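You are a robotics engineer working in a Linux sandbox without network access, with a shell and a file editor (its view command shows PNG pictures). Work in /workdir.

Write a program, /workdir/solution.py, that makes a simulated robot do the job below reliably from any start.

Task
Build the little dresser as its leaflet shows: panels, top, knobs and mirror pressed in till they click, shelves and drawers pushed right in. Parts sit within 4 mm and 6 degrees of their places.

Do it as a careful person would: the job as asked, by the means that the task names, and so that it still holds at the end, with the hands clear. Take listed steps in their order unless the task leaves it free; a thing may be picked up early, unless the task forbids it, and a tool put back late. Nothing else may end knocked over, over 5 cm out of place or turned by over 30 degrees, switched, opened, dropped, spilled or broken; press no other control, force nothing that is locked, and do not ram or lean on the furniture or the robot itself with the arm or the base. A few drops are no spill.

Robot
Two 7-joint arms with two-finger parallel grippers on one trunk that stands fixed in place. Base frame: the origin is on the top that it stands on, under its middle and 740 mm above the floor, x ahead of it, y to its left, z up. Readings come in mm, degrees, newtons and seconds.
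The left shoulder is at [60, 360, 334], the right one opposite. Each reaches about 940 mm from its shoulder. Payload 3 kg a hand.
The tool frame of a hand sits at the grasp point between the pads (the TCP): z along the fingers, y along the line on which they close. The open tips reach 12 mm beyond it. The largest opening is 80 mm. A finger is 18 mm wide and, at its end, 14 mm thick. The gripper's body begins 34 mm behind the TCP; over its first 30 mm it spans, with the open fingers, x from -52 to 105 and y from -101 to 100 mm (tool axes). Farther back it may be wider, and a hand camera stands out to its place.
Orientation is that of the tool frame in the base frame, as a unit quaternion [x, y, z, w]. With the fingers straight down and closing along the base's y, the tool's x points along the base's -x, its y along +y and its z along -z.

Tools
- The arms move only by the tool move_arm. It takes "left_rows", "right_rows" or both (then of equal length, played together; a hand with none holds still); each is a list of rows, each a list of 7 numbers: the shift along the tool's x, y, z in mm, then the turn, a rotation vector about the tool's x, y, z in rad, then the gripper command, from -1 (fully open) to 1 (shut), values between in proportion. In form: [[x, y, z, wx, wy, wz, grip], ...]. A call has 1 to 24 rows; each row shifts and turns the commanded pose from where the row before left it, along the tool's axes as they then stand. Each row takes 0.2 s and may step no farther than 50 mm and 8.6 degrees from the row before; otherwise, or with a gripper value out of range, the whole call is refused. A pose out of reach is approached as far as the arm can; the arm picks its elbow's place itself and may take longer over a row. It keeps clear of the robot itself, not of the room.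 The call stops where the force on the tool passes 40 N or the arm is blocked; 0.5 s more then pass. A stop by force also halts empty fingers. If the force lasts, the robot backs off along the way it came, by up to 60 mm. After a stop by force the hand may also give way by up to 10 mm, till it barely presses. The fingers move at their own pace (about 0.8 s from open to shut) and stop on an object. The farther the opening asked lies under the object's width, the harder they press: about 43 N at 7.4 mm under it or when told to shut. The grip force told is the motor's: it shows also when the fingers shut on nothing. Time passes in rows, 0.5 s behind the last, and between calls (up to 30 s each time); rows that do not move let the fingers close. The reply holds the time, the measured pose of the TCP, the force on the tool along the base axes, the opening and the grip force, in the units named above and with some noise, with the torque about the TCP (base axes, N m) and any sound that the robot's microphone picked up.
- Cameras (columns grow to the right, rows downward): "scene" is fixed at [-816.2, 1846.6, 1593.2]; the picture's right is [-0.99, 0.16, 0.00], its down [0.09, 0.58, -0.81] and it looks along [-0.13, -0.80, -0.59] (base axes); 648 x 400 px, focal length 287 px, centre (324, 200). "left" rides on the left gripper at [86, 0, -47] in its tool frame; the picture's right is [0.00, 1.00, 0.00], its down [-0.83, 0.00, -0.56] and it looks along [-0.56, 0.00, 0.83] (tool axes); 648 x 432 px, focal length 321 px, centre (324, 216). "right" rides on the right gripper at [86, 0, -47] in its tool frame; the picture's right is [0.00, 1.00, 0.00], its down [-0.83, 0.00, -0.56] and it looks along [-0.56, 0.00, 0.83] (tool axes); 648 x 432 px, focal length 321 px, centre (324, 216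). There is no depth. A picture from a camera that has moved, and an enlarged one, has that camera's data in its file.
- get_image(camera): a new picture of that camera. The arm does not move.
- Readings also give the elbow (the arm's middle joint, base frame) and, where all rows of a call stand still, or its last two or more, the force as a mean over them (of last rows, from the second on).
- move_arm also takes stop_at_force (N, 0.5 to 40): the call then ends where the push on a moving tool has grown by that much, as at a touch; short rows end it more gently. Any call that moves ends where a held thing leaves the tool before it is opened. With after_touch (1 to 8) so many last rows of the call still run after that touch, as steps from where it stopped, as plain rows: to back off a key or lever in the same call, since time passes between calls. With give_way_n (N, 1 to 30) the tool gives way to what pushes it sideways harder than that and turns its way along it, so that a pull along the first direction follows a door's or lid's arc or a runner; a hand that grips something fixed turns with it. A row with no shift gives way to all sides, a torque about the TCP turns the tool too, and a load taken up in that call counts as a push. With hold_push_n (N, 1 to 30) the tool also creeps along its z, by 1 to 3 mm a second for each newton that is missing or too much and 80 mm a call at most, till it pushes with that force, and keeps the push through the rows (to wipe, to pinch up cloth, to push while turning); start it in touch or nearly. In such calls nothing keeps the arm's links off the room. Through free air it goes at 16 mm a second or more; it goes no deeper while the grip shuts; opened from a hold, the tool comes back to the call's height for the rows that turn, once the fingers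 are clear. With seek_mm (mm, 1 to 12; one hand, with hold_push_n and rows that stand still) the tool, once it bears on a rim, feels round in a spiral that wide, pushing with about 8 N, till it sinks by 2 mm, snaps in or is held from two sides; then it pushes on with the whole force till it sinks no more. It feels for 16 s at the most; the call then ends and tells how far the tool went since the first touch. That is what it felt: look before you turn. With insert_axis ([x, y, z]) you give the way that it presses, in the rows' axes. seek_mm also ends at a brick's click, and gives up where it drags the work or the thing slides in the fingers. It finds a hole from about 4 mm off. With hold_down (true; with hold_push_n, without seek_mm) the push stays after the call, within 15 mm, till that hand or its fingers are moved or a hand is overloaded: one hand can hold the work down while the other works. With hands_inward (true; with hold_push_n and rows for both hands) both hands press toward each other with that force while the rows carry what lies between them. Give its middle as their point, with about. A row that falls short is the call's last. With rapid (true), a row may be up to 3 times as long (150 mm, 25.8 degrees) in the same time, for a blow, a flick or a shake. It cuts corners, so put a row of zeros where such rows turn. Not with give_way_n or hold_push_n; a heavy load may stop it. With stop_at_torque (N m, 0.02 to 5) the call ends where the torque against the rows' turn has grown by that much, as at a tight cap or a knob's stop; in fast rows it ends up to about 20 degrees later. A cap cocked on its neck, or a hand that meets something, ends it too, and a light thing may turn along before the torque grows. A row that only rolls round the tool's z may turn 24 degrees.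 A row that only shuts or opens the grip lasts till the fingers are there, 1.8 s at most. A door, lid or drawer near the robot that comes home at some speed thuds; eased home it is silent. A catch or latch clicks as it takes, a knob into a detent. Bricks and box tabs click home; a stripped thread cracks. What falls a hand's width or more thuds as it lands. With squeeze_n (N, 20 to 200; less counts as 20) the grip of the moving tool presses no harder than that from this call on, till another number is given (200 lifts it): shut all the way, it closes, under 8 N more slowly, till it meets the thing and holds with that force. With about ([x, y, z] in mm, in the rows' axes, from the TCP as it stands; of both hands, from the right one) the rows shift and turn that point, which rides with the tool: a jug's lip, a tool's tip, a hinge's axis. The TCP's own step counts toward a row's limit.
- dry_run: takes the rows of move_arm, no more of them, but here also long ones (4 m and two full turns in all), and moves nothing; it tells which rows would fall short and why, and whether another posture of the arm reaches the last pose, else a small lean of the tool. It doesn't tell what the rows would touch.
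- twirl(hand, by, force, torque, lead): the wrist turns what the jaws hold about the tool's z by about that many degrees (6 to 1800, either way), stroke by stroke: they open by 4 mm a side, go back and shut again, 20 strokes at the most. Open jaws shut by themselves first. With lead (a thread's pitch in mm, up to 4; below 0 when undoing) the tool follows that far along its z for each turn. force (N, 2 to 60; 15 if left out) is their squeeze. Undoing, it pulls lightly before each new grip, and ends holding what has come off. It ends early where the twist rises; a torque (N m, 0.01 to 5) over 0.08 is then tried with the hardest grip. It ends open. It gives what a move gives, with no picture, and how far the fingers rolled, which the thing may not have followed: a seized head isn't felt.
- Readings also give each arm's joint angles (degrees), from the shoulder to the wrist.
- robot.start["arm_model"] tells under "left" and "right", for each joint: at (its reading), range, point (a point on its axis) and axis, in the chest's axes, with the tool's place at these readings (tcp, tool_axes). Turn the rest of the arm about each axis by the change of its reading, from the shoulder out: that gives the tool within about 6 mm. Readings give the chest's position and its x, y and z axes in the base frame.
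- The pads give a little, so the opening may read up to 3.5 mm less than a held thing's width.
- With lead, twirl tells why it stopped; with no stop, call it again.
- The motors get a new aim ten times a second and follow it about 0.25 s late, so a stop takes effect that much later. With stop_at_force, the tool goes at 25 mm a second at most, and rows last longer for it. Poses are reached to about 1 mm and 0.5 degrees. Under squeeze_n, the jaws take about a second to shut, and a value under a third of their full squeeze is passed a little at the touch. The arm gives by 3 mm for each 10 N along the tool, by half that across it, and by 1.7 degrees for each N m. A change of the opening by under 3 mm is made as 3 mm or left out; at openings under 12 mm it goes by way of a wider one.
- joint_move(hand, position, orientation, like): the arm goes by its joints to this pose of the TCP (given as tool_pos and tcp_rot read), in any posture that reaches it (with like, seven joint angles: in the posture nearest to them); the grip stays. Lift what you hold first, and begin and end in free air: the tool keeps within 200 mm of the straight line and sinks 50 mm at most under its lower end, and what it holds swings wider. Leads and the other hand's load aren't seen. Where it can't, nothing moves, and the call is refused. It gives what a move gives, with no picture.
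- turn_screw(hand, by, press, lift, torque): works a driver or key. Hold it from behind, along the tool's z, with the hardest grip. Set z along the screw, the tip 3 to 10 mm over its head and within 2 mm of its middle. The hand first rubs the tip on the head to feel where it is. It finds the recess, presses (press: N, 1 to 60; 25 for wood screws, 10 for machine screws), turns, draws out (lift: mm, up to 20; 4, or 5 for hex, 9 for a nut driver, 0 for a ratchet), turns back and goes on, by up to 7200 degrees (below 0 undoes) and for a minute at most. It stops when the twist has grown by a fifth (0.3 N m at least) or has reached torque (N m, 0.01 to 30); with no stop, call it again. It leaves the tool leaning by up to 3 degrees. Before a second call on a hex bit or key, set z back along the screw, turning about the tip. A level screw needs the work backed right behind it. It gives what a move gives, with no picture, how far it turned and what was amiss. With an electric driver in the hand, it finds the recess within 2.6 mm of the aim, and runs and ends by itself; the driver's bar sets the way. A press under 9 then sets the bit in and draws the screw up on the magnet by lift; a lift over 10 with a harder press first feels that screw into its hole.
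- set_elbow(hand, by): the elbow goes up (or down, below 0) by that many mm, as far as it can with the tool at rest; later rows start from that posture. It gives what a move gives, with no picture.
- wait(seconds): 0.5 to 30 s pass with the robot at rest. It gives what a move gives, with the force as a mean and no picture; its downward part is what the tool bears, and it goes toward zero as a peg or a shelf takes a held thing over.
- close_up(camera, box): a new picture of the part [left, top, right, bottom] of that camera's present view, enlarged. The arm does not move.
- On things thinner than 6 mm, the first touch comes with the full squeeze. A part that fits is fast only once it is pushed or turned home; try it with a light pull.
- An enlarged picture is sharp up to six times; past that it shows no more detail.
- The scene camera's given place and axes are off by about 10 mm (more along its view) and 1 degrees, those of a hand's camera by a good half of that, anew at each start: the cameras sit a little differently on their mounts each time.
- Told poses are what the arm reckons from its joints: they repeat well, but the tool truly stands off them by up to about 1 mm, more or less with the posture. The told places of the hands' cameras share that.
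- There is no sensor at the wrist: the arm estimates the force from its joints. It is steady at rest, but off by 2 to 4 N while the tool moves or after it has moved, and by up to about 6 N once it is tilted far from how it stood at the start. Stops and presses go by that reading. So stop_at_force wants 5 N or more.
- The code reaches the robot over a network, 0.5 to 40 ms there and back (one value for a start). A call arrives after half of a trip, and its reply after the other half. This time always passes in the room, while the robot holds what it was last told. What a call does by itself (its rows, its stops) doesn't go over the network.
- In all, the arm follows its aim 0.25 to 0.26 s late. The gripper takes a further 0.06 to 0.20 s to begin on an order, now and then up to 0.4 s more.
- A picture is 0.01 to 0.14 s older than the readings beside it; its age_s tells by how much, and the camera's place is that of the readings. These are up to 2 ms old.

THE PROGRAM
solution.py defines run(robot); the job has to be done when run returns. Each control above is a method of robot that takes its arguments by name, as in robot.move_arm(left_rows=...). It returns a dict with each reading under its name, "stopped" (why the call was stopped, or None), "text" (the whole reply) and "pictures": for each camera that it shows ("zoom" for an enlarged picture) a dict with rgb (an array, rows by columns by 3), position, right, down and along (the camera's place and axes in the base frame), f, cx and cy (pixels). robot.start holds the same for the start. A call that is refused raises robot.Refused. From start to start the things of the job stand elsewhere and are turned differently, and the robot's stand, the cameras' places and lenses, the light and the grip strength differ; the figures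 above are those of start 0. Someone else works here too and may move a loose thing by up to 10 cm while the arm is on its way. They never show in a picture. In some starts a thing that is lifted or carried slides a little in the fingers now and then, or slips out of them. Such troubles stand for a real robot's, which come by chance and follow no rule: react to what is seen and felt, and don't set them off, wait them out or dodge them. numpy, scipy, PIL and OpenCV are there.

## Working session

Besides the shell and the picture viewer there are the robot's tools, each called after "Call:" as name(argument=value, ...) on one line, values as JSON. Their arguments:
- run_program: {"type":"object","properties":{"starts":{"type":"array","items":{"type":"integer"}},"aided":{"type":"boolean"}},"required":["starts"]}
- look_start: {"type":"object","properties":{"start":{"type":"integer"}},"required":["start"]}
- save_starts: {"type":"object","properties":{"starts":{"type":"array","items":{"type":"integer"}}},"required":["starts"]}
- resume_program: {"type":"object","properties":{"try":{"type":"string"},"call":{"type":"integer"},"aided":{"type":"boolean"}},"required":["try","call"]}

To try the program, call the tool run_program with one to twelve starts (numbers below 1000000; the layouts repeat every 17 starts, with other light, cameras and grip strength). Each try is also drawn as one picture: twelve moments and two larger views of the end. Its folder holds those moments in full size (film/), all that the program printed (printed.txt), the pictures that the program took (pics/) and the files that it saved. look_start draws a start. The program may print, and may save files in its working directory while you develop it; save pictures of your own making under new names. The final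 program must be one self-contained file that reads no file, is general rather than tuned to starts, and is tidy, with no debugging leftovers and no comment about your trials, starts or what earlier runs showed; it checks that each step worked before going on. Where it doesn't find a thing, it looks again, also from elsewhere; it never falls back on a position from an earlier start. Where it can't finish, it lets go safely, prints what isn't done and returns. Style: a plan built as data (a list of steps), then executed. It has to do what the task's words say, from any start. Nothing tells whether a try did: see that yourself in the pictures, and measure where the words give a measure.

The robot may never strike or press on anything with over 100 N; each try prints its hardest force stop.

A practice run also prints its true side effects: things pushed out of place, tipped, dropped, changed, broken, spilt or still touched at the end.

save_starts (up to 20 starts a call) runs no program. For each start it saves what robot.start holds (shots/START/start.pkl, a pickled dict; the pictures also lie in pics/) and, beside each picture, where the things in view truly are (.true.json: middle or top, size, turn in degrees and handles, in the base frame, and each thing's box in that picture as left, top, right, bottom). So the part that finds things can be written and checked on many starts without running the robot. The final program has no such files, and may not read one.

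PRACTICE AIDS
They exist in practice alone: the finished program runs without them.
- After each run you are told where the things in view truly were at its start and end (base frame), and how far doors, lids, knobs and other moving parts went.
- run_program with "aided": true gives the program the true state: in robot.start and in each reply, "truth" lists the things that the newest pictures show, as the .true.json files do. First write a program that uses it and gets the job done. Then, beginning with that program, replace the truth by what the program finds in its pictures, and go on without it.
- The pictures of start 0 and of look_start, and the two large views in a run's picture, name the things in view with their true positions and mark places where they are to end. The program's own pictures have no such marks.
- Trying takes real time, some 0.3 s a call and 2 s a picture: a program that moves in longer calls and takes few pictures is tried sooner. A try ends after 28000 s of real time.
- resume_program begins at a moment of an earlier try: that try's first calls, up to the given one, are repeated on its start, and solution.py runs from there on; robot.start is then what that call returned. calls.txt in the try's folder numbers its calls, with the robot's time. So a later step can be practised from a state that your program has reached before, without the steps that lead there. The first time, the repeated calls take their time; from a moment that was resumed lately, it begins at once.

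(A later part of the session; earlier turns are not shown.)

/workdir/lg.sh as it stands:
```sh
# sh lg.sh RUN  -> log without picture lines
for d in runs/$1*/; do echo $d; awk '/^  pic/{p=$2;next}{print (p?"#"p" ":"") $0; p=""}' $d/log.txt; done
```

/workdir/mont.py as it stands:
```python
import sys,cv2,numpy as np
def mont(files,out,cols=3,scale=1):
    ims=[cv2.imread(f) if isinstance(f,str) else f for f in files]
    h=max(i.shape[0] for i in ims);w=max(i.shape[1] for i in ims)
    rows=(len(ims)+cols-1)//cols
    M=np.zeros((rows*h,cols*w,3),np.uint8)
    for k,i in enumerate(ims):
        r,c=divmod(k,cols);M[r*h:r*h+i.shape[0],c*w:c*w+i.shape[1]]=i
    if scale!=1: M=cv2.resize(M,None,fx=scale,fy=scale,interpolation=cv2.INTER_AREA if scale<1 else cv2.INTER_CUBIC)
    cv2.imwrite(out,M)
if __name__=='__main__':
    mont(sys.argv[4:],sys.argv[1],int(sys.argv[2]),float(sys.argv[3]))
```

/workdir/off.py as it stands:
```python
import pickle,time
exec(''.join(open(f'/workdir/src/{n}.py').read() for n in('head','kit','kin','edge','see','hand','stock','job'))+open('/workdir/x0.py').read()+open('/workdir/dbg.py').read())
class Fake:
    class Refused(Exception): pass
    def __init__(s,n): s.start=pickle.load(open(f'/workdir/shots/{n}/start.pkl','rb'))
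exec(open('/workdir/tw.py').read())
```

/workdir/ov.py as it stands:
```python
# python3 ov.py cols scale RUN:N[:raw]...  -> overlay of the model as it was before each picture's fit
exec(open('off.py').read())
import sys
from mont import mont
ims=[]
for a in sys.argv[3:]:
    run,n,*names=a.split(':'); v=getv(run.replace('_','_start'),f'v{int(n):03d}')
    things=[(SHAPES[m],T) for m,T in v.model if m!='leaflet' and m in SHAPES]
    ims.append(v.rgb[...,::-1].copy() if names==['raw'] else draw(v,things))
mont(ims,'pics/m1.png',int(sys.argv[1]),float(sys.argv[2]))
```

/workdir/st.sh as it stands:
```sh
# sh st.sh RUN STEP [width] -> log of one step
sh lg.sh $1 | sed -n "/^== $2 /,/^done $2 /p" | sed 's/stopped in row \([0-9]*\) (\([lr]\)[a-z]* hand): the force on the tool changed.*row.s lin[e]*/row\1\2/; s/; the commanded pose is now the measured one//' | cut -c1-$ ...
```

Call:
run_program(starts=[91,92,93,94,95,96,97,98,99,100,101,102])

```text
start 91: the program ran to its end; ended at 1169 s after 976 calls; force stops 0; side effects: none; picture: runs/084_start91/film.png
truly, at the start (base frame, mm): dresser plinth middle [295.0, 139.0, 9.0], turned -120.0 degrees; slide-in shelf middle [495.0, 375.0, 49.0], turned -1.0 degrees; slide-in shelf middle [495.0, 334.0, 49.0], turned -1.0 degrees; little drawer middle [425.0, -14.0, 19.0], turned -180.0 degrees; little drawer middle [256.0, -163.0, 19.0], turned 174.0 degrees; back panel middle [497.0, 498.0, 80.0], turned -1.0 degrees; side panel middle [497.0, 457.0, 80.0], turned -91.0 degrees; side panel middle [496.0, 416.0, 80.0], turned -91.0 degrees; dresser top middle [265.0, 412.0, 14.0], turned 26.0 degrees; drawer knob middle [421.0, -137.0, 20.0], turned -126.0 degrees; drawer knob middle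 [462.0, -166.0, 20.0], turned -126.0 degrees; round mirror middle [494.0, 293.0, 57.0], turned -1.0 degrees; dresser leaflet middle [626.0, 30.0, 133.0], turned -90.0 degrees; panel block middle [496.0, 396.0, 10.0], turned -91.0 degrees; knob block middle [421.0, -137.0, 9.0], turned -126.0 degrees; dish divider middle [265.0, 595.0, 35.0], turned -180.0 degrees
truly, at the end (base frame, mm): dresser plinth middle [409.0, 119.0, 9.0], turned 90.0 degrees; slide-in shelf middle [411.0, 119.0, 100.0], turned -90.0 degrees; slide-in shelf middle [411.0, 119.0, 58.0], turned -90.0 degrees; little drawer middle [416.0, 120.0, 121.0], turned 90.0 degrees; little drawer middle [416.0, 119.0, 79.0], turned 90.0 degrees; little drawer middle [417.0, 119.0, 37.0], turned 90.0 degrees; back panel middle [365.0, 119.0, 79.0], turned 90.0 degrees; side panel middle [412.0, 178.0, 79.0], turned 90.0 degrees; side panel middle [412.0, 60.0, 79.0], turned 90.0 degrees; dresser top middle [409.0, 119.0, 154.0], turned 90.0 degrees; drawer knob middle [465.0, 119.0, 37.0], turned 91.0 degrees; round mirror middle [385.0, 119.0, 206.0], turned -90.0 degrees
push drawer 1 in: the drawer is not between the fingers
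push drawer 1 in: the drawer is not where it was
stand the dresser up: the plinth has shifted

start 92: the program ran to its end; ended at 1116 s after 933 calls; force stops 0; side effects: none; picture: runs/084_start92/film.png
truly, at the start (base frame, mm): dresser plinth middle [238.0, 113.0, 9.0], turned 44.0 degrees; slide-in shelf middle [441.0, 237.0, 49.0], turned -3.0 degrees; slide-in shelf middle [439.0, 196.0, 49.0], turned -3.0 degrees; little drawer middle [200.0, -88.0, 19.0], turned 155.0 degrees; little drawer middle [420.0, -116.0, 19.0], turned -178.0 degrees; little drawer middle [228.0, -253.0, 19.0], turned 167.0 degrees; back panel middle [447.0, 360.0, 80.0], turned -3.0 degrees; side panel middle [445.0, 319.0, 80.0], turned -93.0 degrees; side panel middle [443.0, 278.0, 80.0], turned -93.0 degrees; dresser top middle [233.0, 328.0, 14.0], turned -71.0 degrees; drawer knob middle [396.0, -242.0, 20.0], turned -92.0 degrees; drawer knob middle [446.0, -243.0, 20.0], turned -92.0 degrees; drawer knob middle [477.0, -292.0, 8.0], turned -1.0 degrees; round mirror middle [438.0, 155.0, 57.0], turned -3.0 degrees; dresser leaflet middle [646.0, -77.0, 133.0], turned -91.0 degrees; panel block middle [442.0, 257.0, 10.0], turned -93.0 degrees
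truly, at the end (base frame, mm): dresser plinth middle [360.0, 41.0, 9.0], turned 74.0 degrees; back panel middle [318.0, 53.0, 79.0], turned -106.0 degrees; side panel middle [347.0, -17.0, 79.0], turned 75.0 degrees; dresser top middle [360.0, 41.0, 154.0], turned 74.0 degrees; round mirror middle [337.0, 47.0, 206.0], turned -106.0 degrees

start 93: the program ran to its end; ended at 1305 s after 1088 calls; force stops 0; side effects: none; picture: runs/084_start93/film.png
truly, at the start (base frame, mm): dresser plinth middle [373.0, 94.0, 9.0], turned 28.0 degrees; slide-in shelf middle [465.0, 300.0, 49.0], turned 15.0 degrees; slide-in shelf middle [476.0, 260.0, 49.0], turned 15.0 degrees; little drawer middle [264.0, -89.0, 19.0], turned 149.0 degrees; little drawer middle [436.0, -121.0, 19.0], turned 177.0 degrees; little drawer middle [229.0, -240.0, 19.0], turned -157.0 degrees; back panel middle [434.0, 419.0, 80.0], turned 15.0 degrees; side panel middle [445.0, 379.0, 80.0], turned -75.0 degrees; side panel middle [455.0, 340.0, 80.0], turned -75.0 degrees; dresser top middle [262.0, 284.0, 14.0], turned -22.0 degrees; round mirror middle [486.0, 221.0, 57.0], turned 15.0 degrees; dresser leaflet middle [628.0, -66.0, 133.0], turned -89.0 degrees; panel block middle [460.0, 320.0, 10.0], turned -75.0 degrees; knob block middle [430.0, -230.0, 9.0], turned -90.0 degrees; dish divider middle [265.0, 495.0, 35.0], turned -180.0 degrees; dish divider middle [265.0, 535.0, 35.0], turned -180.0 degrees
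truly, at the end (base frame, mm): dresser plinth middle [430.0, 78.0, 9.0], turned 90.0 degrees; slide-in shelf middle [432.0, 79.0, 58.0], turned 90.0 degrees; little drawer middle [438.0, 79.0, 79.0], turned 90.0 degrees; little drawer middle [437.0, 78.0, 121.0], turned 90.0 degrees; little drawer middle [438.0, 79.0, 37.0], turned 90.0 degrees; back panel middle [386.0, 78.0, 79.0], turned 90.0 degrees; side panel middle [433.0, 19.0, 79.0], turned -90.0 degrees; dresser top middle [430.0, 78.0, 154.0], turned 90.0 degrees; drawer knob middle [486.0, 79.0, 37.0], turned -90.0 degrees; drawer knob middle [486.0, 79.0, 79.0], turned -90.0 degrees; round mirror middle [406.0, 78.0, 206.0], turned -90.0 degrees
push drawer 2 in: the right arm does not get there
stand the dresser up: the plinth has shifted

start 94: the program ran to its end; ended at 1147 s after 894 calls; force stops 0; side effects: none; picture: runs/084_start94/film.png
truly, at the start (base frame, mm): dresser plinth middle [247.0, 50.0, 9.0], turned -59.0 degrees; slide-in shelf middle [490.0, 270.0, 49.0], turned 6.0 degrees; slide-in shelf middle [494.0, 230.0, 49.0], turned 6.0 degrees; little drawer middle [263.0, -112.0, 19.0], turned 166.0 degrees; little drawer middle [415.0, -60.0, 19.0], turned 176.0 degrees; little drawer middle [238.0, -267.0, 19.0], turned 175.0 degrees; back panel middle [478.0, 393.0, 80.0], turned 6.0 degrees; side panel middle [482.0, 352.0, 80.0], turned -84.0 degrees; side panel middle [486.0, 311.0, 80.0], turned -84.0 degrees; dresser top middle [305.0, 320.0, 14.0], turned -27.0 degrees; drawer knob middle [482.0, -201.0, 8.0], turned 120.0 degrees; round mirror middle [498.0, 189.0, 57.0], turned 6.0 degrees; dresser leaflet middle [627.0, -95.0, 133.0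], turned -88.0 degrees; knob block middle [427.0, -244.0, 9.0], turned -88.0 degrees; panel block middle [488.0, 291.0, 10.0], turned -84.0 degrees; white corner tray middle [469.0, -440.0, 15.0], turned -90.0 degrees
truly, at the end (base frame, mm): dresser plinth middle [445.0, 79.0, 54.0], turned 90.0 degrees; slide-in shelf middle [354.0, 79.0, 57.0], turned 90.0 degrees; slide-in shelf middle [396.0, 79.0, 57.0], turned -90.0 degrees; little drawer middle [375.0, 80.0, 62.0], turned 90.0 degrees; little drawer middle [333.0, 79.0, 62.0], turned 90.0 degrees; little drawer middle [415.0, 80.0, 62.0], turned 88.0 degrees; side panel middle [376.0, 138.0, 57.0], turned 90.0 degrees; side panel middle [376.0, 20.0, 57.0], turned -90.0 degrees; dresser top middle [300.0, 79.0, 54.0], turned 90.0 degrees; drawer knob middle [405.0, -367.0, 8.0], turned -8.0 degrees; drawer knob middle [375.0, 80.0, 109.0], turned -61.0 degrees; drawer knob middle [415.0, 80.0, 109.0], turned 87.0 degrees; round mirror middle [498.0, 189.0, 57.0], turned 6.0 degrees
press knob 1 in: the left arm was stopped on its way
press knob 1 in: the knob is not where it was
press knob 1 in: no grip gets the knob to its place
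press knob 3 in: no grip gets the knob to its place
press knob 3 in: no grip gets the knob to its place
press knob 3 in: no grip gets the knob to its place
press knob 3 in: no grip gets the knob to its place
press knob 3 in: no grip gets the knob to its place
FAILED 14

start 95: the program ran to its end; ended at 1173 s after 993 calls; force stops 0; side effects: none; picture: runs/084_start95/film.png
truly, at the start (base frame, mm): dresser plinth middle [393.0, 31.0, 9.0], turned -24.0 degrees; slide-in shelf middle [493.0, 295.0, 49.0], turned -6.0 degrees; slide-in shelf middle [488.0, 255.0, 49.0], turned -6.0 degrees; little drawer middle [194.0, -7.0, 19.0], turned -171.0 degrees; little drawer middle [411.0, -113.0, 19.0], turned -179.0 degrees; little drawer middle [199.0, -208.0, 19.0], turned 149.0 degrees; back panel middle [506.0, 418.0, 80.0], turned -6.0 degrees; side panel middle [502.0, 377.0, 80.0], turned -96.0 degrees; side panel middle [497.0, 336.0, 80.0], turned -96.0 degrees; dresser top middle [305.0, 214.0, 14.0], turned 17.0 degrees; drawer knob middle [420.0, -212.0, 20.0], turned -86.0 degrees; drawer knob middle [483.0, -268.0, 8.0], turned 122.0 degrees; round mirror middle [484.0, 214.0, 57.0], turned -6.0 degrees; dresser leaflet middle [623.0, -61.0, 133.0], turned -92.0 degrees; knob block middle [420.0, -212.0, 9.0], turned -86.0 degrees; panel block middle [495.0, 316.0, 10.0], turned -96.0 degrees
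truly, at the end (base frame, mm): dresser plinth middle [417.0, 80.0, 9.0], turned 90.0 degrees; back panel middle [373.0, 80.0, 79.0], turned 90.0 degrees; side panel middle [420.0, 21.0, 79.0], turned -90.0 degrees; side panel middle [420.0, 139.0, 79.0], turned -90.0 degrees; dresser top middle [417.0, 80.0, 154.0], turned 90.0 degrees; round mirror middle [393.0, 80.0, 206.0], turned -90.0 degrees

start 96: the program ran to its end; ended at 1192 s after 1007 calls; force stops 0; side effects: none; picture: runs/084_start96/film.png
truly, at the start (base frame, mm): dresser plinth middle [425.0, 92.0, 9.0], turned 173.0 degrees; slide-in shelf middle [492.0, 293.0, 49.0], turned 10.0 degrees; slide-in shelf middle [499.0, 253.0, 49.0], turned 10.0 degrees; little drawer middle [166.0, 7.0, 19.0], turned -178.0 degrees; little drawer middle [441.0, -81.0, 19.0], turned 173.0 degrees; little drawer middle [184.0, -165.0, 19.0], turned -152.0 degrees; back panel middle [470.0, 414.0, 80.0], turned 10.0 degrees; side panel middle [477.0, 374.0, 80.0], turned -80.0 degrees; side panel middle [484.0, 334.0, 80.0], turned -80.0 degrees; dresser top middle [209.0, 195.0, 14.0], turned -72.0 degrees; round mirror middle [506.0, 213.0, 57.0], turned 10.0 degrees; dresser leaflet middle [644.0, -65.0, 133.0], turned -90.0 degrees; panel block middle [488.0, 314.0, 10.0], turned -80.0 degrees; knob block middle [430.0, -230.0, 9.0], turned -90.0 degrees; dish divider middle [265.0, 495.0, 35.0], turned -180.0 degrees; dish divider middle [265.0, 535.0, 35.0], turned -180.0 degrees
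truly, at the end (base frame, mm): dresser plinth middle [434.0, 80.0, 9.0], turned 90.0 degrees; slide-in shelf middle [437.0, 80.0, 100.0], turned 90.0 degrees; slide-in shelf middle [436.0, 79.0, 58.0], turned -90.0 degrees; little drawer middle [441.0, 80.0, 37.0], turned 90.0 degrees; little drawer middle [441.0, 79.0, 121.0], turned 90.0 degrees; little drawer middle [442.0, 81.0, 79.0], turned 90.0 degrees; back panel middle [390.0, 79.0, 79.0], turned -90.0 degrees; side panel middle [437.0, 139.0, 79.0], turned 90.0 degrees; side panel middle [437.0, 21.0, 79.0], turned 90.0 degrees; dresser top middle [434.0, 80.0, 154.0], turned 90.0 degrees; drawer knob middle [489.0, 79.0, 121.0], turned -90.0 degrees; drawer knob middle [490.0, 81.0, 79.0], turned -90.0 degrees; round mirror middle [410.0, 79.0, 206.0], turned -90.0 degrees
press knob 1 in: the knob is not between the fingers
press knob 1 in: the knob is not where it was

start 97: the program ran to its end; ended at 1524 s after 1244 calls; force stops 1, the hardest at 40 N; side effects: none; picture: runs/084_start97/film.png
truly, at the start (base frame, mm): dresser plinth middle [308.0, 28.0, 9.0], turned -176.0 degrees; slide-in shelf middle [561.0, 278.0, 49.0], turned 10.0 degrees; slide-in shelf middle [568.0, 238.0, 49.0], turned 10.0 degrees; little drawer middle [444.0, -106.0, 19.0], turned 180.0 degrees; little drawer middle [220.0, -247.0, 19.0], turned -165.0 degrees; back panel middle [541.0, 400.0, 80.0], turned 10.0 degrees; side panel middle [548.0, 359.0, 80.0], turned -80.0 degrees; side panel middle [555.0, 319.0, 80.0], turned -80.0 degrees; dresser top middle [290.0, 281.0, 14.0], turned 31.0 degrees; drawer knob middle [440.0, -188.0, 8.0], turned 43.0 degrees; drawer knob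 middle [486.0, -313.0, 8.0], turned -3.0 degrees; round mirror middle [575.0, 198.0, 57.0], turned 10.0 degrees; dresser leaflet middle [631.0, -103.0, 133.0], turned -89.0 degrees; panel block middle [558.0, 299.0, 10.0], turned -80.0 degrees; knob block middle [424.0, -223.0, 9.0], turned -87.0 degrees; dish divider middle [265.0, 495.0, 35.0], turned -180.0 degrees
truly, at the end (base frame, mm): dresser plinth middle [415.0, 100.0, 9.0], turned 89.0 degrees; slide-in shelf middle [418.0, 100.0, 100.0], turned -91.0 degrees; slide-in shelf middle [418.0, 100.0, 58.0], turned 89.0 degrees; little drawer middle [423.0, 100.0, 37.0], turned 89.0 degrees; little drawer middle [423.0, 101.0, 79.0], turned 89.0 degrees; little drawer middle [423.0, 101.0, 121.0], turned 89.0 degrees; back panel middle [371.0, 101.0, 79.0], turned -91.0 degrees; side panel middle [417.0, 41.0, 79.0], turned -91.0 degrees; side panel middle [419.0, 159.0, 79.0], turned 88.0 degrees; dresser top middle [415.0, 100.0, 154.0], turned 89.0 degrees; drawer knob middle [470.0, 99.0, 37.0], turned -91.0 degrees; drawer knob middle [471.0, 100.0, 79.0], turned -91.0 degrees; drawer knob middle [471.0, 100.0, 121.0], turned -91.0 degrees; round mirror middle [391.0, 100.0, 206.0], turned 89.0 degrees
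press the back panel in: the back does not go in
press the back panel in: the back does not go in
press the back panel in: the back has slid in the fingers
press the back panel in: no grip gets the back to its place
press the back panel in: the back is not where it was
press the back panel in: no grip gets the back to its place
press the back panel in: the back is not between the fingers
press the back panel in: the back has slid in the fingers
press knob 2 in: the knob is not between the fingers
press knob 2 in: the knob is not where it was

start 98: the program ran to its end; ended at 1489 s after 1182 calls; force stops 0; side effects: none; picture: runs/084_start98/film.png
truly, at the start (base frame, mm): dresser plinth middle [427.0, 76.0, 9.0], turned -165.0 degrees; slide-in shelf middle [403.0, 280.0, 49.0], turned -14.0 degrees; slide-in shelf middle [394.0, 240.0, 49.0], turned -14.0 degrees; little drawer middle [421.0, -67.0, 19.0], turned 173.0 degrees; little drawer middle [181.0, -214.0, 19.0], turned -179.0 degrees; back panel middle [432.0, 399.0, 80.0], turned -14.0 degrees; side panel middle [423.0, 359.0, 80.0], turned -104.0 degrees; side panel middle [413.0, 319.0, 80.0], turned -104.0 degrees; dresser top middle [164.0, 99.0, 14.0], turned 44.0 degrees; drawer knob middle [513.0, -268.0, 8.0], turned -162.0 degrees; round mirror middle [384.0, 200.0, 57.0], turned -14.0 degrees; dresser leaflet middle [644.0, -65.0, 133.0], turned -90.0 degrees; panel block middle [408.0, 299.0, 10.0], turned -104.0 degrees; knob block middle [423.0, -221.0, 9.0], turned -88.0 degrees; dish divider middle [265.0, 495.0, 35.0], turned -180.0 degrees; white corner tray middle [469.0, -440.0, 15.0], turned -90.0 degrees
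truly, at the end (base frame, mm): dresser plinth middle [400.0, 41.0, 9.0], turned -15.0 degrees; little drawer middle [399.0, 33.0, 37.0], turned -15.0 degrees; little drawer middle [398.0, 33.0, 121.0], turned -15.0 degrees; little drawer middle [399.0, 33.0, 79.0], turned -15.0 degrees; back panel middle [412.0, 83.0, 79.0], turned 165.0 degrees; side panel middle [343.0, 53.0, 79.0], turned 165.0 degrees; dresser top middle [400.0, 41.0, 154.0], turned -15.0 degrees; drawer knob middle [386.0, -13.0, 79.0], turned -15.0 degrees; drawer knob middle [386.0, -13.0, 121.0], turned 165.0 degrees; drawer knob middle [386.0, -13.0, 37.0], turned 165.0 degrees; round mirror middle [407.0, 64.0, 206.0], turned -15.0 degrees
push drawer 1 in: the left hand did not get where it should
push drawer 1 in: the drawer is not where it was
push drawer 3 in: something keeps the fingers from the drawer
push drawer 3 in: the drawer is not where it was
press the mirror in: no grip gets the mirror to its place

start 99: the program ran to its end; ended at 1311 s after 1082 calls; force stops 0; side effects: none; picture: runs/084_start99/film.png
truly, at the start (base frame, mm): dresser plinth middle [397.0, 52.0, 9.0], turned 29.0 degrees; slide-in shelf middle [413.0, 264.0, 49.0], turned 0.0 degrees; slide-in shelf middle [413.0, 223.0, 49.0], turned 0.0 degrees; little drawer middle [214.0, -21.0, 19.0], turned -168.0 degrees; little drawer middle [436.0, -129.0, 19.0], turned -169.0 degrees; little drawer middle [262.0, -183.0, 19.0], turned 176.0 degrees; back panel middle [412.0, 387.0, 80.0], turned 0.0 degrees; side panel middle [412.0, 346.0, 80.0], turned -90.0 degrees; side panel middle [412.0, 305.0, 80.0], turned -90.0 degrees; dresser top middle [128.0, 184.0, 14.0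], turned -25.0 degrees; drawer knob middle [373.0, -259.0, 8.0], turned -149.0 degrees; drawer knob middle [487.0, -214.0, 8.0], turned 93.0 degrees; drawer knob middle [521.0, -315.0, 8.0], turned -98.0 degrees; round mirror middle [413.0, 182.0, 57.0], turned 0.0 degrees; dresser leaflet middle [640.0, -5.0, 133.0], turned -89.0 degrees; knob block middle [444.0, -241.0, 9.0], turned -101.0 degrees
truly, at the end (base frame, mm): dresser plinth middle [400.0, 41.0, 9.0], turned -30.0 degrees; little drawer middle [396.0, 34.0, 121.0], turned -30.0 degrees; little drawer middle [396.0, 34.0, 79.0], turned -30.0 degrees; little drawer middle [396.0, 34.0, 37.0], turned -30.0 degrees; side panel middle [449.0, 9.0, 79.0], turned 150.0 degrees; side panel middle [347.0, 68.0, 79.0], turned -30.0 degrees; dresser top middle [400.0, 41.0, 154.0], turned -30.0 degrees; drawer knob middle [372.0, -7.0, 37.0], turned 150.0 degrees; drawer knob middle [372.0, -7.0, 79.0], turned 150.0 degrees; drawer knob middle [372.0, -8.0, 121.0], turned 150.0 degrees; round mirror middle [412.0, 61.0, 206.0], turned 150.0 degrees
press knob 3 in: no grip gets the knob to its place
press the mirror in: no grip gets the mirror to its place

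start 100: the program ran to its end; ended at 1214 s after 993 calls; force stops 0; side effects: none; picture: runs/084_start100/film.png
truly, at the start (base frame, mm): dresser plinth middle [283.0, 78.0, 9.0], turned -69.0 degrees; slide-in shelf middle [555.0, 281.0, 49.0], turned 16.0 degrees; slide-in shelf middle [566.0, 241.0, 49.0], turned 16.0 degrees; little drawer middle [190.0, -70.0, 19.0], turned -176.0 degrees; little drawer middle [383.0, -80.0, 19.0], turned -171.0 degrees; little drawer middle [240.0, -213.0, 19.0], turned -173.0 degrees; back panel middle [522.0, 399.0, 80.0], turned 16.0 degrees; side panel middle [533.0, 359.0, 80.0], turned -74.0 degrees; side panel middle [544.0, 320.0, 80.0], turned -74.0 degrees; dresser top middle [336.0, 258.0, 14.0], turned 11.0 degrees; drawer knob middle [457.0, -286.0, 8.0], turned 29.0 degrees; round mirror middle [577.0, 202.0, 57.0], turned 16.0 degrees; dresser leaflet middle [624.0, -64.0, 133.0], turned -89.0 degrees; panel block middle [550.0, 300.0, 10.0], turned -74.0 degrees; knob block middle [420.0, -227.0, 9.0], turned -94.0 degrees; dish divider middle [265.0, 495.0, 35.0], turned -180.0 degrees
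truly, at the end (base frame, mm): dresser plinth middle [380.0, 101.0, 9.0], turned 0.0 degrees; slide-in shelf middle [380.0, 99.0, 58.0], turned 180.0 degrees; slide-in shelf middle [381.0, 99.0, 100.0], turned 0.0 degrees; little drawer middle [380.0, 94.0, 121.0], turned 0.0 degrees; little drawer middle [381.0, 94.0, 37.0], turned 0.0 degrees; little drawer middle [381.0, 94.0, 79.0], turned 0.0 degrees; side panel middle [439.0, 98.0, 79.0], turned 0.0 degrees; side panel middle [321.0, 98.0, 79.0], turned 0.0 degrees; dresser top middle [380.0, 101.0, 154.0], turned 0.0 degrees; drawer knob middle [381.0, 46.0, 79.0], turned 180.0 degrees; drawer knob middle [380.0, 46.0, 121.0], turned 180.0 degrees; drawer knob middle [381.0, 46.0, 37.0], turned 180.0 degrees; round mirror middle [380.0, 125.0, 206.0], turned -1.0 degrees
push drawer 3 in: the left arm does not get there
press the mirror in: no grip gets the mirror to its place

start 101: the program ran to its end; ended at 1280 s after 1027 calls; force stops 0; side effects: none; picture: runs/084_start101/film.png
truly, at the start (base frame, mm): dresser plinth middle [398.0, 364.0, 9.0], turned 48.0 degrees; slide-in shelf middle [520.0, 578.0, 49.0], turned 9.0 degrees; slide-in shelf middle [527.0, 538.0, 49.0], turned 9.0 degrees; little drawer middle [196.0, 232.0, 19.0], turned -145.0 degrees; little drawer middle [354.0, 188.0, 19.0], turned 177.0 degrees; back panel middle [500.0, 700.0, 80.0], turned 9.0 degrees; side panel middle [507.0, 659.0, 80.0], turned -81.0 degrees; side panel middle [513.0, 619.0, 80.0], turned -81.0 degrees; dresser top middle [219.0, 574.0, 14.0], turned -9.0 degrees; drawer knob middle [481.0, 5.0, 8.0], turned -87.0 degrees; round mirror middle [534.0, 498.0, 57.0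], turned 9.0 degrees; dresser leaflet middle [627.0, 229.0, 133.0], turned -87.0 degrees; knob block middle [420.0, 60.0, 9.0], turned -90.0 degrees; panel block middle [517.0, 599.0, 10.0], turned -81.0 degrees; white corner tray middle [469.0, -140.0, 15.0], turned -90.0 degrees; pink corner tray middle [292.0, -140.0, 15.0], turned -90.0 degrees
truly, at the end (base frame, mm): dresser plinth middle [242.0, 658.0, 9.0], turned -120.0 degrees; little drawer middle [235.0, 662.0, 79.0], turned -120.0 degrees; little drawer middle [236.0, 663.0, 121.0], turned -120.0 degrees; little drawer middle [236.0, 663.0, 37.0], turned -120.0 degrees; side panel middle [210.0, 609.0, 79.0], turned 60.0 degrees; side panel middle [270.0, 711.0, 79.0], turned 60.0 degrees; dresser top middle [242.0, 658.0, 154.0], turned -120.0 degrees; round mirror middle [263.0, 646.0, 206.0], turned 60.0 degrees

start 102: the program ran to its end; ended at 1394 s after 1131 calls; force stops 0; side effects: none; picture: runs/084_start102/film.png
truly, at the start (base frame, mm): dresser plinth middle [429.0, 23.0, 9.0], turned 161.0 degrees; slide-in shelf middle [532.0, 281.0, 49.0], turned 1.0 degrees; slide-in shelf middle [533.0, 240.0, 49.0], turned 1.0 degrees; little drawer middle [262.0, -89.0, 19.0], turned 180.0 degrees; little drawer middle [414.0, -116.0, 19.0], turned -180.0 degrees; little drawer middle [226.0, -234.0, 19.0], turned -146.0 degrees; back panel middle [531.0, 404.0, 80.0], turned 1.0 degrees; side panel middle [531.0, 363.0, 80.0], turned -89.0 degrees; side panel middle [532.0, 322.0, 80.0], turned -89.0 degrees; dresser top middle [257.0, 295.0, 14.0], turned 28.0 degrees; round mirror middle [534.0, 199.0, 57.0], turned 1.0 degrees; dresser leaflet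 middle [646.0, -58.0, 133.0], turned -90.0 degrees; panel block middle [532.0, 302.0, 10.0], turned -89.0 degrees; dish divider middle [265.0, 495.0, 35.0], turned -180.0 degrees; dish divider middle [265.0, 535.0, 35.0], turned -180.0 degrees; dish divider middle [265.0, 575.0, 35.0], turned -180.0 degrees
truly, at the end (base frame, mm): dresser plinth middle [399.0, 40.0, 9.0], turned 75.0 degrees; little drawer middle [406.0, 38.0, 121.0], turned 75.0 degrees; little drawer middle [406.0, 37.0, 79.0], turned 75.0 degrees; little drawer middle [406.0, 38.0, 37.0], turned 75.0 degrees; back panel middle [357.0, 51.0, 79.0], turned -105.0 degrees; side panel middle [386.0, -18.0, 79.0], turned 75.0 degrees; side panel middle [417.0, 96.0, 79.0], turned 75.0 degrees; dresser top middle [399.0, 40.0, 154.0], turned 75.0 degrees; drawer knob middle [452.0, 25.0, 79.0], turned 75.0 degrees; drawer knob middle [452.0, 25.0, 37.0], turned -105.0 degrees; round mirror middle [376.0, 46.0, 206.0], turned -105.0 degrees
press the left side in: the side has slid in the fingers
push drawer 3 in: something keeps the fingers from the drawer
push drawer 3 in: the drawer is not where it was
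push drawer 3 in: the left hand did not get where it should
push drawer 3 in: the drawer is not where it was
press knob 1 in: the left arm was stopped on its way
press knob 1 in: the knob is not where it was
press knob 3 in: the knob is not where it was
```

```bash
cd /workdir; sh st.sh 084_start94 12 190 | grep -v -e '  press' -e shows | head -14; echo; sh st.sh 084_start97 1 200 | grep -v -e '  press' -e shows | head -90; cat t13.py
```

```text
== 12 press knob 1 in
carry knob left 11.86 [0.0 9.0 4.0 -4.9 -107.3 112.4] [462.8 -57.2 8.0 84.9 -35.2 -35.2]
#82 measure knob 0.79 [-1.1 0.6 -0.1 0.0 -0.0 0.1]
grip knob left 21.80 [0.4 0.1 0.8 0.1 -0.0 -0.3]
  STOP 909.20 stopped (left hand): the held thing left the tool None
TROUBLE the left arm was stopped on its way
LOST knob 0.00 ['heard: snap', 'heard: snap']
TROUBLE the knob is not where it was
#87 again knob [401.8 -364.4 0.0] 4 0.69 84.25 [405.3 -370.3 7.2 8.3 123.6 122.8]
TROUBLE no grip gets the knob to its place
carry knob block left 5.15 [0.0 25.0 17.0 -127.3 127.3 0.0] [429.0 -280.0 0.0 0.0 0.0 91.7]
#88 measure knob block 0.82 [-1.0 0.2 0.0 -0.0 0.0 -0.1]
grip knob block left 39.40 [-0.6 0.1 -0.1 0.2 0.3 -0.1]
#89 in hand knob block 0.83 [-0.0 0.1 0.6 -0.0 0.2 0.0]

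== 1 press the back panel in
carry back left 4.37 [0.0 0.0 104.0 0.0 180.0 0.0] False
#26 measure panel block 0.74 [1.1 -0.2 -0.0 -0.1 0.1 -0.1]
adjust back 0.73 [-0.0 0.1 -0.0 -0.0 0.1 0.1]
grip back left 4.60 [0.3 -0.1 -0.3 0.1 -0.1 0.0]
#27 measure plinth 0.90 [0.9 0.3 -0.1 -0.0 0.0 -0.1]
#28 in hand back 0.81 [-0.4 -0.0 0.1 0.0 -0.1 -0.1]
#30 in hand back 0.41 [-0.3 -0.1 -0.2 0.5 0.0 -0.3]
measure plinth 0.80 [-0.0 0.0 -0.0 0.0 0.0 -0.0]
  STOP 147.80 row3l 10 [51.4 2.3 4.9 146.6 -0.7 31.3 60.4] [310.1 -16.4 153.7 -5.6 179.8 0.4] [-0.2 0.0 1.2]
#31 measure plinth 0.65 [0.9 1.3 -0.1 -0.0 -0.0 0.0]
aside 0.47 [1.4 1.1 -5.9 0.2 0.2 -0.3]
#33 in hand back 0.42 [-0.2 -0.2 -0.0 -0.1 0.0 -0.2]
measure plinth 0.82 [-1.1 -1.1 0.0 0.0 0.0 -0.1]
  STOP 161.00 row4l 10 [51.2 2.1 5.1 146.9 -0.5 31.0 60.3] [309.7 -15.1 153.4 -5.6 179.8 0.0] [-0.1 -0.5 2.2]
#34 measure plinth 0.63 [1.0 1.2 -0.1 -0.0 0.0 -0.1]
aside 0.58 [0.7 1.2 -0.3 0.2 0.3 -0.2]
  STOP 175.70 row3l 10 [51.1 1.9 5.2 147.1 -0.3 30.7 60.2] [309.7 -14.8 153.6 -5.8 179.8 -0.5] [1.0 -0.2 0.3]
#35 measure plinth 0.64 [-0.5 0.6 -0.0 0.0 0.0 0.1]
aside 0.50 [-0.9 0.5 -6.6 0.2 0.1 -0.2]
#37 in hand back 0.47 [-0.2 -0.3 -0.2 0.4 0.1 -0.2]
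measure plinth 0.81 [-0.2 -1.4 0.1 0.0 0.0 -0.0]
  STOP 193.40 row3l 10 [51.0 1.9 5.3 147.3 -0.6 30.3 60.5] [309.6 -14.9 153.6 -5.7 179.4 -0.5] [1.3 -0.7 1.1]
TROUBLE the back does not go in
#39 in hand back 0.44 [-0.1 -0.2 -0.0 -0.4 0.2 0.0]
carry back left 2.28 [-2.2 -0.5 104.5 0.2 179.5 0.3] False
#40 measure plinth 0.83 [-0.2 -0.2 -0.0 -0.0 -0.0 0.0]
#42 in hand back 0.54 [0.0 -0.1 0.1 -0.1 -0.0 0.3]
#44 in hand back 0.56 [-0.1 -0.0 -0.1 0.1 -0.0 -0.0]
measure plinth 0.82 [0.0 -0.0 -0.0 0.0 -0.0 0.0]
  STOP 205.10 row3l 10 [55.2 2.3 0.7 146.4 0.8 31.4 -121.2] [313.0 -15.1 153.5 179.8 5.6 -0.7] [-1.5 -0.5 0.9]
#45 measure plinth 0.65 [0.9 1.1 -0.0 -0.0 0.0 -0.1]
aside 0.56 [-1.6 -1.1 0.4 -0.1 -0.4 -0.2]
  STOP 218.60 row3l 10 [55.1 2.2 0.9 146.6 0.8 31.3 -120.6] [312.1 -15.0 153.7 179.7 6.5 -0.7] [0.0 -1.2 -0.4]
#46 measure plinth 0.63 [-0.0 0.2 -0.0 -0.0 0.0 0.0]
aside 0.53 [0.1 -0.6 -0.0 -0.2 -0.0 -0.1]
  STOP 232.70 row4l 10 [54.9 2.0 1.1 147.1 0.8 30.3 -120.6] [312.2 -14.5 153.6 179.2 6.3 -0.2] [-0.3 -1.7 1.8]
#47 measure plinth 0.61 [-0.1 -0.2 -0.0 -0.0 0.0 0.0]
aside 0.51 [0.3 -0.1 2.1 -0.0 0.1 0.1]
  STOP 247.60 row3l 10 [54.9 2.0 1.3 147.2 0.4 30.2 -120.2] [311.1 -14.9 153.6 179.2 6.3 0.2] [1.2 -0.8 1.5]
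TROUBLE the back does not go in
#49 in hand back 0.40 [0.0 0.1 0.1 0.0 -0.1 0.2]
carry back left 1.77 [-0.6 1.0 102.1 -0.5 179.8 0.7] False
#50 measure plinth 0.83 [-0.9 -1.0 0.1 0.0 -0.0 0.2]
#52 in hand back 0.68 [-0.1 -0.1 2.5 0.2 80.1 0.2]
TROUBLE the back has slid in the fingers
#53 in hand back 0.68 [0.0 -0.0 0.0 0.1 0.0 0.0]
TROUBLE no grip gets the back to its place
#54 in hand back 0.68 [0.0 0.0 0.0 0.0 0.0 0.0]
carry back left 9.70 [-3.1 1.1 102.4 -0.2 99.8 0.9] [105.5 71.1 35.2 -15.5 87.8 72.6]
#56 in hand back 0.18 [2.9 0.1 4.2 0.2 -80.0 0.1]
set down [0.2 -0.2 -0.2 -0.1 -0.0 -0.2]
TROUBLE the back is not where it was
#59 again back [103.9 190.5 0.0] 3 0.87 153.48 [53.3 219.1 1.6 -51.9 90.1 -91.1]
TROUBLE no grip gets the back to its place
carry back right 7.66 [0.0 -10.3 132.7 -69.3 -69.3 -69.3] False
#60 measure back 0.84 [-0.2 -0.3 0.1 0.0 0.0 0.0]
  STOP 315.50 stopped in row 1 (right hand): the force on the tool passed its limit at 40 N (); the commande None [80.7 31.9 -2.2 129.9 3.6 18.2 -74.4] [168.3 152.5 13.3 -173.7 46.6 -0.0] [-0.8 -1.8 1
grip back right 49.30 [0.3 -0.1 -0.5 0.1 -0.0 0.1]
TROUBLE the back is not between the fingers
carry back right 8.72 [0.0 -10.3 132.7 -69.3 69.3 69.3] False
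#61 measure back 0.81 [0.3 0.8 -0.2 0.0 -0.0 -0.0]
grip back right 38.90 [0.9 -0.1 -0.5 0.0 -0.0 -0.1]
#63 in hand back 0.83 [4.8 -0.1 -1.8 0.3 -26.3 -0.5]
TROUBLE the back has slid in the fingers
#64 in hand back 0.82 [0.0 -0.0 -0.0 -0.0 -0.0 -0.0]
carry back right 1.77 [-0.1 -7.1 135.3 -88.2 88.4 55.4] False
#65 in hand back 0.79 [0.5 0.0 0.2 0.1 -0.1 -0.0]
#66 in hand back 0.81 [-0.1 -0.1 -0.1 -0.0 0.2 0.0]
entered 2.28 [-2.4 -0.5 -4.1]
in 2.48 []
#67 measure plinth 0.74 [0.2 0.0 -0.0 0.0 0.0 -0.1]
adjust back 0.69 [-0.2 -0.3 -0.8 -0.1 0.2 -0.2]
  STOP 382.10 row8l 8 [49.3 0.9 7.0 146.7 -0.2 32.3 -120.1] [310.0 -15.1 161.7 179.9 5.4 0.0] [0.3 -0.5 0.2]
pushed 2.56 ['heard: snap']
#68 adjust back 0.71 [-0.3 0.3 0.0 0.0 0.1 0.1]
done 1 True clock 389.70 cpu 22.10
exec(open('off.py').read())
from mont import mont
import sys
ims=[]
for a in sys.argv[1:]:
    run,k=a.split(":")[:2]
    b=from_state(run,int(k),int(run.split('start')[1])%17); b.room.assume(2)
    part=[p for p in b.room.things if (p.astray or len(a.split(":"))>2) and not p.fitted and p.name!="plinth" and p.name in KINDS and (len(a.split(":"))<3 or p.name==a.split(":")[2])][0]
    c=footing(part)[:2,3]
    print(run,part.name,untwist(footing(part)).round()[[0,1,5]],part.T[2].round(2))
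    best_picks(b,part,7)
    ims.append(plan_pic(b,None,extra=[(part.shape,part.T)],lim=((c[0]-220,c[0]+220),(c[1]-220,c[1]+220)),res=0.95))
mont(ims,'pics/m1.png',3,1)
```

```bash
cd /workdir && python3 ov.py 3 0.66 084_97:28 084_97:29 084_97:30 084_97:31 084_97:34 084_97:52:raw 084_94:83:raw 084_94:84:raw 084_94:86:raw && cp pics/m1.png pics/m2.png; cat tw.py | head -60
```

```text
# room from truth (development only)
def truth_world(c,truth):
    W={}; cnt={}
    def add(n,s,T,par=None):
        W[n]=Thing(n,s,T,W.get(par)); c.room.things.append(W[n])
    g=lambda s:[t for t in truth if t['name']==s]
    P=lambda t,a=0:shift(*t['centre'][:2])@turn('z',t['yaw']+a)
    add('plinth',PLINTH,P(g('dresser plinth')[0])); add('top',TOP,P(g('dresser top')[0]))
    b=g('back panel')[0]; add('block',PANEL_BLOCK,P(b)@shift(y=-102.5))
    add('back',BACK,shift(0,102.5,19),'block'); add('side0',SIDE,shift(0,61.5,19),'block'); add('side1',SIDE,shift(0,20.5,19),'block')
    add('mirror',MIRROR,shift(0,-102.5,19),'block'); add('shelf0',SHELF,shift(0,-20.5,5),'block'); add('shelf1',SHELF,shift(0,-61.5,5),'block')
    for k,t in enumerate(g('little drawer')): add(f'drawer{k}',DRAWER,P(t)@turn('x',90)@shift(z=44.35))
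    add('kb',KNOB_BLOCK,P(g('knob block')[0]))
    for k,t in enumerate(g('drawer knob')): add(f'knob{k}',KNOB,P(t)@(shift(z=17) if t['tilt']<30 else shift(z=8)@turn('x',90)@shift(z=-3.6)))
    for k,t in enumerate(truth):
        if 'leaflet' in t['name']: add(f'leaflet{k}',LEAFLET,P(t))
        elif any(s in t['name'] for s in('tray','divider','cup','ball','column')):
            sz=t['size']
            if 'tray' in t['name']: add(f'c{k}',Shape().solid(span(85),span(60),(0,30)),P(t))
            else: add(f'c{k}',Shape().solid(span(sz[0]/2),span(sz[1]/2),(0,t['foot_top_z'][1])),P(t))
    return W
class FakeD:
    class Refused(Exception): pass
    def __init__(s,n):
        from vd import data
        s.d=data(n); s.start=s.d['start']
def dview(d,tag,mount=np.eye(4),tint=None):
    p=d['pics'][tag]; l=p['last']; h=p['hand']; T=pose(l[h+'_tool_pos'],Rot.from_quat(l[h+'_tcp_rot']).as_matrix())
    told=told_pose(p); cam=inv(pose(d['start'][h+'_tool_pos'],Rot.from_quat(d['start'][h+'_tcp_rot']).as_matrix()))@told_pose(d['start']['pictures'][h]); told[:3,3]=T[:3,3]-told[:3,:3]@inv(cam)[:3,3]
    v=View(p,told,mount,[(FINGER,T@turn('z',a)@shift(y=l[h+'_grip_width']/2)) for a in(0,180)],tint); v.tool=T; v.width=l[h+'_grip_width']; return v
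def survey_views(d,M={'l':np.eye(4),'r':np.eye(4)}):
    out=[]
    for s,tags in(('l',('lS0','lS1','lS2')),('r',('rS0','rS1'))):
        vs=[dview(d,t,M[s]) for t in tags if t in d['pics']]; t=table_tint(vs)
        for v in vs: v.tint=t
        out+=vs
    return out
def from_state(run,k,n):
    import glob
    f=glob.glob(f'/workdir/runs/{run}/state{k}.pkl')[0]; b=Builder(Fake(n)); d=restore(b,f); b.reading=d['reading']; return b
def plan_pic(b,f='pics/m1.png',extra=(),lim=((-150,800),(-700,1000)),res=1.5):
    W,H=int((lim[1][1]-lim[1][0])/res),int((lim[0][1]-lim[0][0])/res); im=np.full((H,W,3),235,np.uint8)
    px=lambda p:np.c_[(lim[1][1]-p[:,1])/res,(lim[0][1]-p[:,0])/res].astype(np.int32)
    for z,col in((2,(190,190,190)),(9,(150,150,150))):
        for i,j in np.argwhere(b.room.clutter[:,:,z]<=0): cv2.circle(im,tuple(map(int,px(np.array([[Room.CORNER[0]+5*i,Room.CORNER[1]+5*j]]))[0])),2,col,-1)
    for s,T,col in [(t.shape,t.T,(0,0,200) if t.root is b.dresser else (120,60,0)) for t in b.room.things]+[(s,T,(0,160,0)) for s,T in extra]:
        for box in s.boxes: cv2.polylines(im,[cv2.convexHull(px(apply(T,list(itertools.product(*box.T)))))],True,col,1)
    for h in b.hands:
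        for r in (100,400,650): cv2.circle(im,tuple(map(int,px(h.arm.points[:1])[0])),int(r/res),(0,200,200),1)
    if f: cv2.imwrite(f,im)
    return im
def room(n,upto=0):
    b=Builder(Fake(n)); restore(b,f'/workdir/rooms/{n}.pkl')
    for h in b.hands: b.reading[h.name+'_joint angles']=np.degrees(h.rest).tolist()
    for st in PLAN[:upto]:
        if st.part: p=next(p for p in b.all(st.part) if not p.fitted); p.local,p.parent,p.fitted=st.seat,b.dresser,True
    return b
def vroom(n):
    b=Builder(Fake(n)); restore(b,f'/workdir/rooms/v{n}.pkl')
    for h in b.hands: b.reading[h.name+'_joint angles']=np.degrees(h.rest).tolist()
```

View /workdir/pics/m2.png

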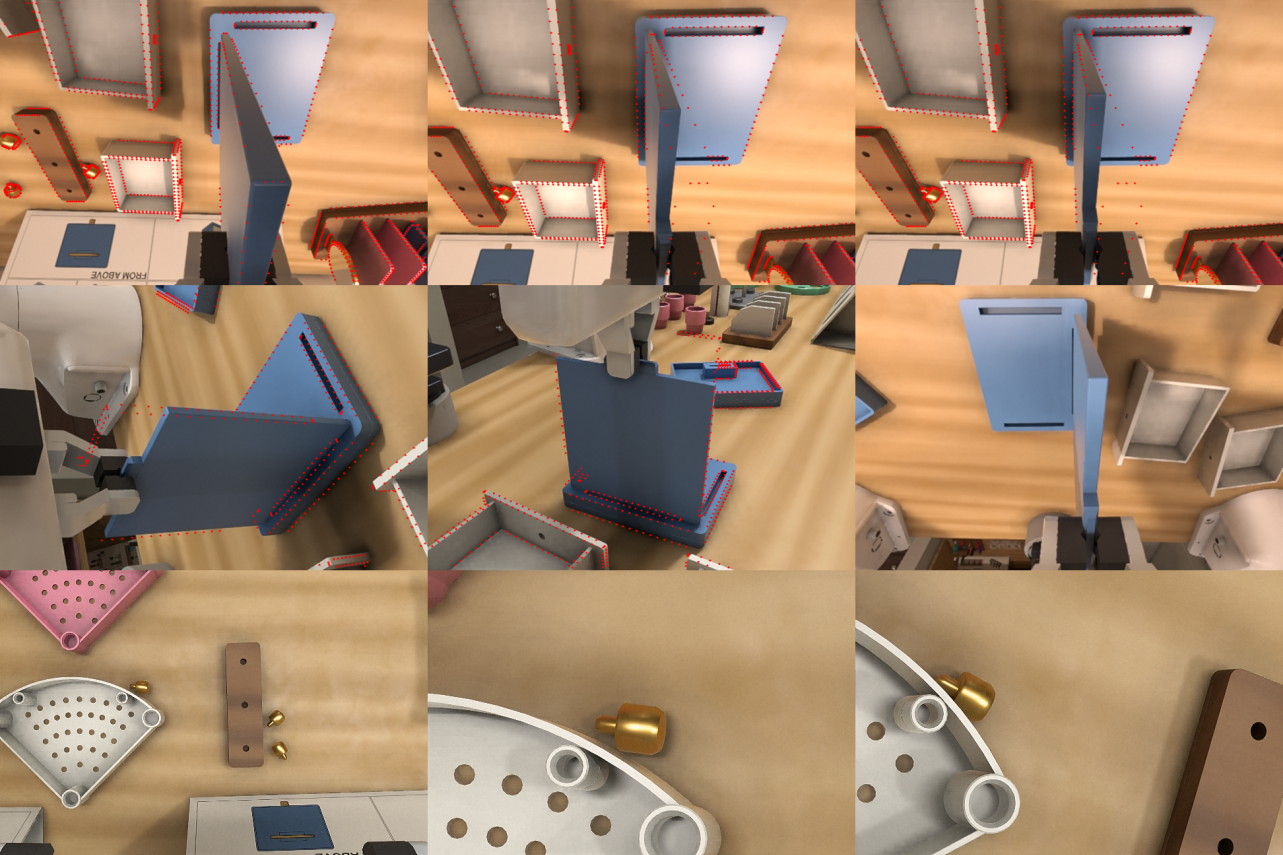

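```bash
cd /workdir && python3 t13.py 084_start94:14:knob; grep -n "def chart_clutter" -A42 src/*.py | cut -d- -f3- | cut -c1-170; sed -n 60,90p tw.py
```

```text
084_start94 knob [ 406. -367.  172.] [0. 1. 0. 8.]
knob [ 405.31 -370.25    8.  ] 0 fit; 0:-6.6 0:-6.6 38:-6.6 30:-6.6 30:-6.6 0:-6.6 0:-6.6
src/kin.py:135:    def chart_clutter(self, views, kit):
        """Notes how far from the kit's places all lies that is neither bare table nor a known thing. Specks among the kit are sheen."""
        chart = Chart(views, self.CORNER[:2], (self.CORNER + self.CELL * np.array(self.CELLS))[:2], self.CELL, self.bodies()[2:])
        covered = ndimage.binary_opening(np.maximum(chart.footprints("wood", (0,)), chart.footprints("wood", (10,))) < 0.1, np.ones((2, 2)))
        remote = np.min([np.hypot(chart.x - x, chart.y - y) for x, y in kit], 0)
        bulky = ndimage.binary_dilation(ndimage.binary_opening(covered, np.ones((9, 9))), iterations=7)
        self.remote = remote * (covered & (bulky | (remote > 135)))
        self.assume(0)

    def assume(self, need):
        """Takes the clutter to be the taller the farther it is from the kit. need: how often there has been no room; then it is taken lower."""
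        self.need = need
        height = np.clip(0.42 * self.remote - 40 * (need > 0), 33 if need else 70, 180) * (self.remote > 0)
        self.clutter = ndimage.distance_transform_edt(height[..., None] <= self.CELL * np.arange(self.CELLS[2]), self.CELL) - self.CELL

    def is_clutter(self, points):
        """Which points lie on clutter, by the wall, or off the part of the table that is charted."""
        off = ((points < self.CORNER) | (points > self.CORNER + self.CELL * np.array(self.CELLS) - (55, 0, 0))).any(1)
        return off | (self.gap(np.c_[points, np.zeros(len(points))][:, None], [], lift=50) < 3)

    def bodies(self, skip=()):
        """(shape, pose) of all things that do not ride on one of skip."""
        return [(t.shape, t.T) for t in self.things if not any(t.rides_on(s) for s in skip)]

    def riders(self, base):
        """(shape, pose in the frame of base) of all that rides on base, a thing or a hand."""
        back = inv(base.T)
        return [(t.shape, back @ t.T) for t in self.things if t.rides_on(base)]

    def corners(self, base):
        """The corners of the box round a thing and what is fitted to it."""
        boxes = self.whole(base).boxes
        return apply(base.T, list(itertools.product(*zip(boxes[:, 0].min(0), boxes[:, 1].max(0)))))

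    def whole(self, base):
        """One shape of a thing and all that is fitted to it."""
        shape = Shape(base.shape.round)
        for part, T in self.riders(base):
            shape.add(part, T)
        return shape

    def ground(self, skip):
        """A function that tells, for points on the table, how far they lie from what stands on it."""
    for h in b.hands: b.reading[h.name+'_joint angles']=np.degrees(h.rest).tolist()
    return b
def pick_table(b,part):
    out=[]
    for g in KINDS[part.name].grips:
        way=b.pick_way(part,g,b.lift(part))
        if min(T[2,3]+20 for T in way)<0 or way[0][2,2]>-0.2: continue
        h=b.hands[0]; s1=h.fits(way[:2],g.opening,[part.root]); s2=h.fits(way[1:],g.opening,[part.root],skip=[part])
        out.append(f"{np.degrees(np.arccos(-way[0][2,2])):.0f}:{min(s1,s2):.0f}"+(''.join(h.name[0].upper() for h in b.hands if h.postures(way,b.load(part,g))) if min(s1,s2)>0 else ''))
    print(part.name,part.T[:3,3],' '.join(out))
def best_picks(b,part,n=5):
    out=[]
    for g in b.grips_of(part):
        way=b.pick_way(part,g,b.lift(part))
        if way[0][2,2]>-0.2: continue
        h=b.hands[0]; s=min(h.fits(way[:2],g.opening,[part.root]),h.fits(way[1:],g.opening,[part.root],skip=[part])); out.append((s,g,way))
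    out.sort(key=lambda x:-x[0])
    print(part.name,part.T[:3,3],sum(s>0 for s,_,_ in out),'fit;',' '.join(f"{np.degrees(np.arccos(-w[0][2,2])):.0f}:{s:.1f}"+(''.join(h.name[0].upper() for h in b.hands if h.postures(w,b.load(part,g))) if s>0 else '') for s,g,w in out[:n])); return out
```

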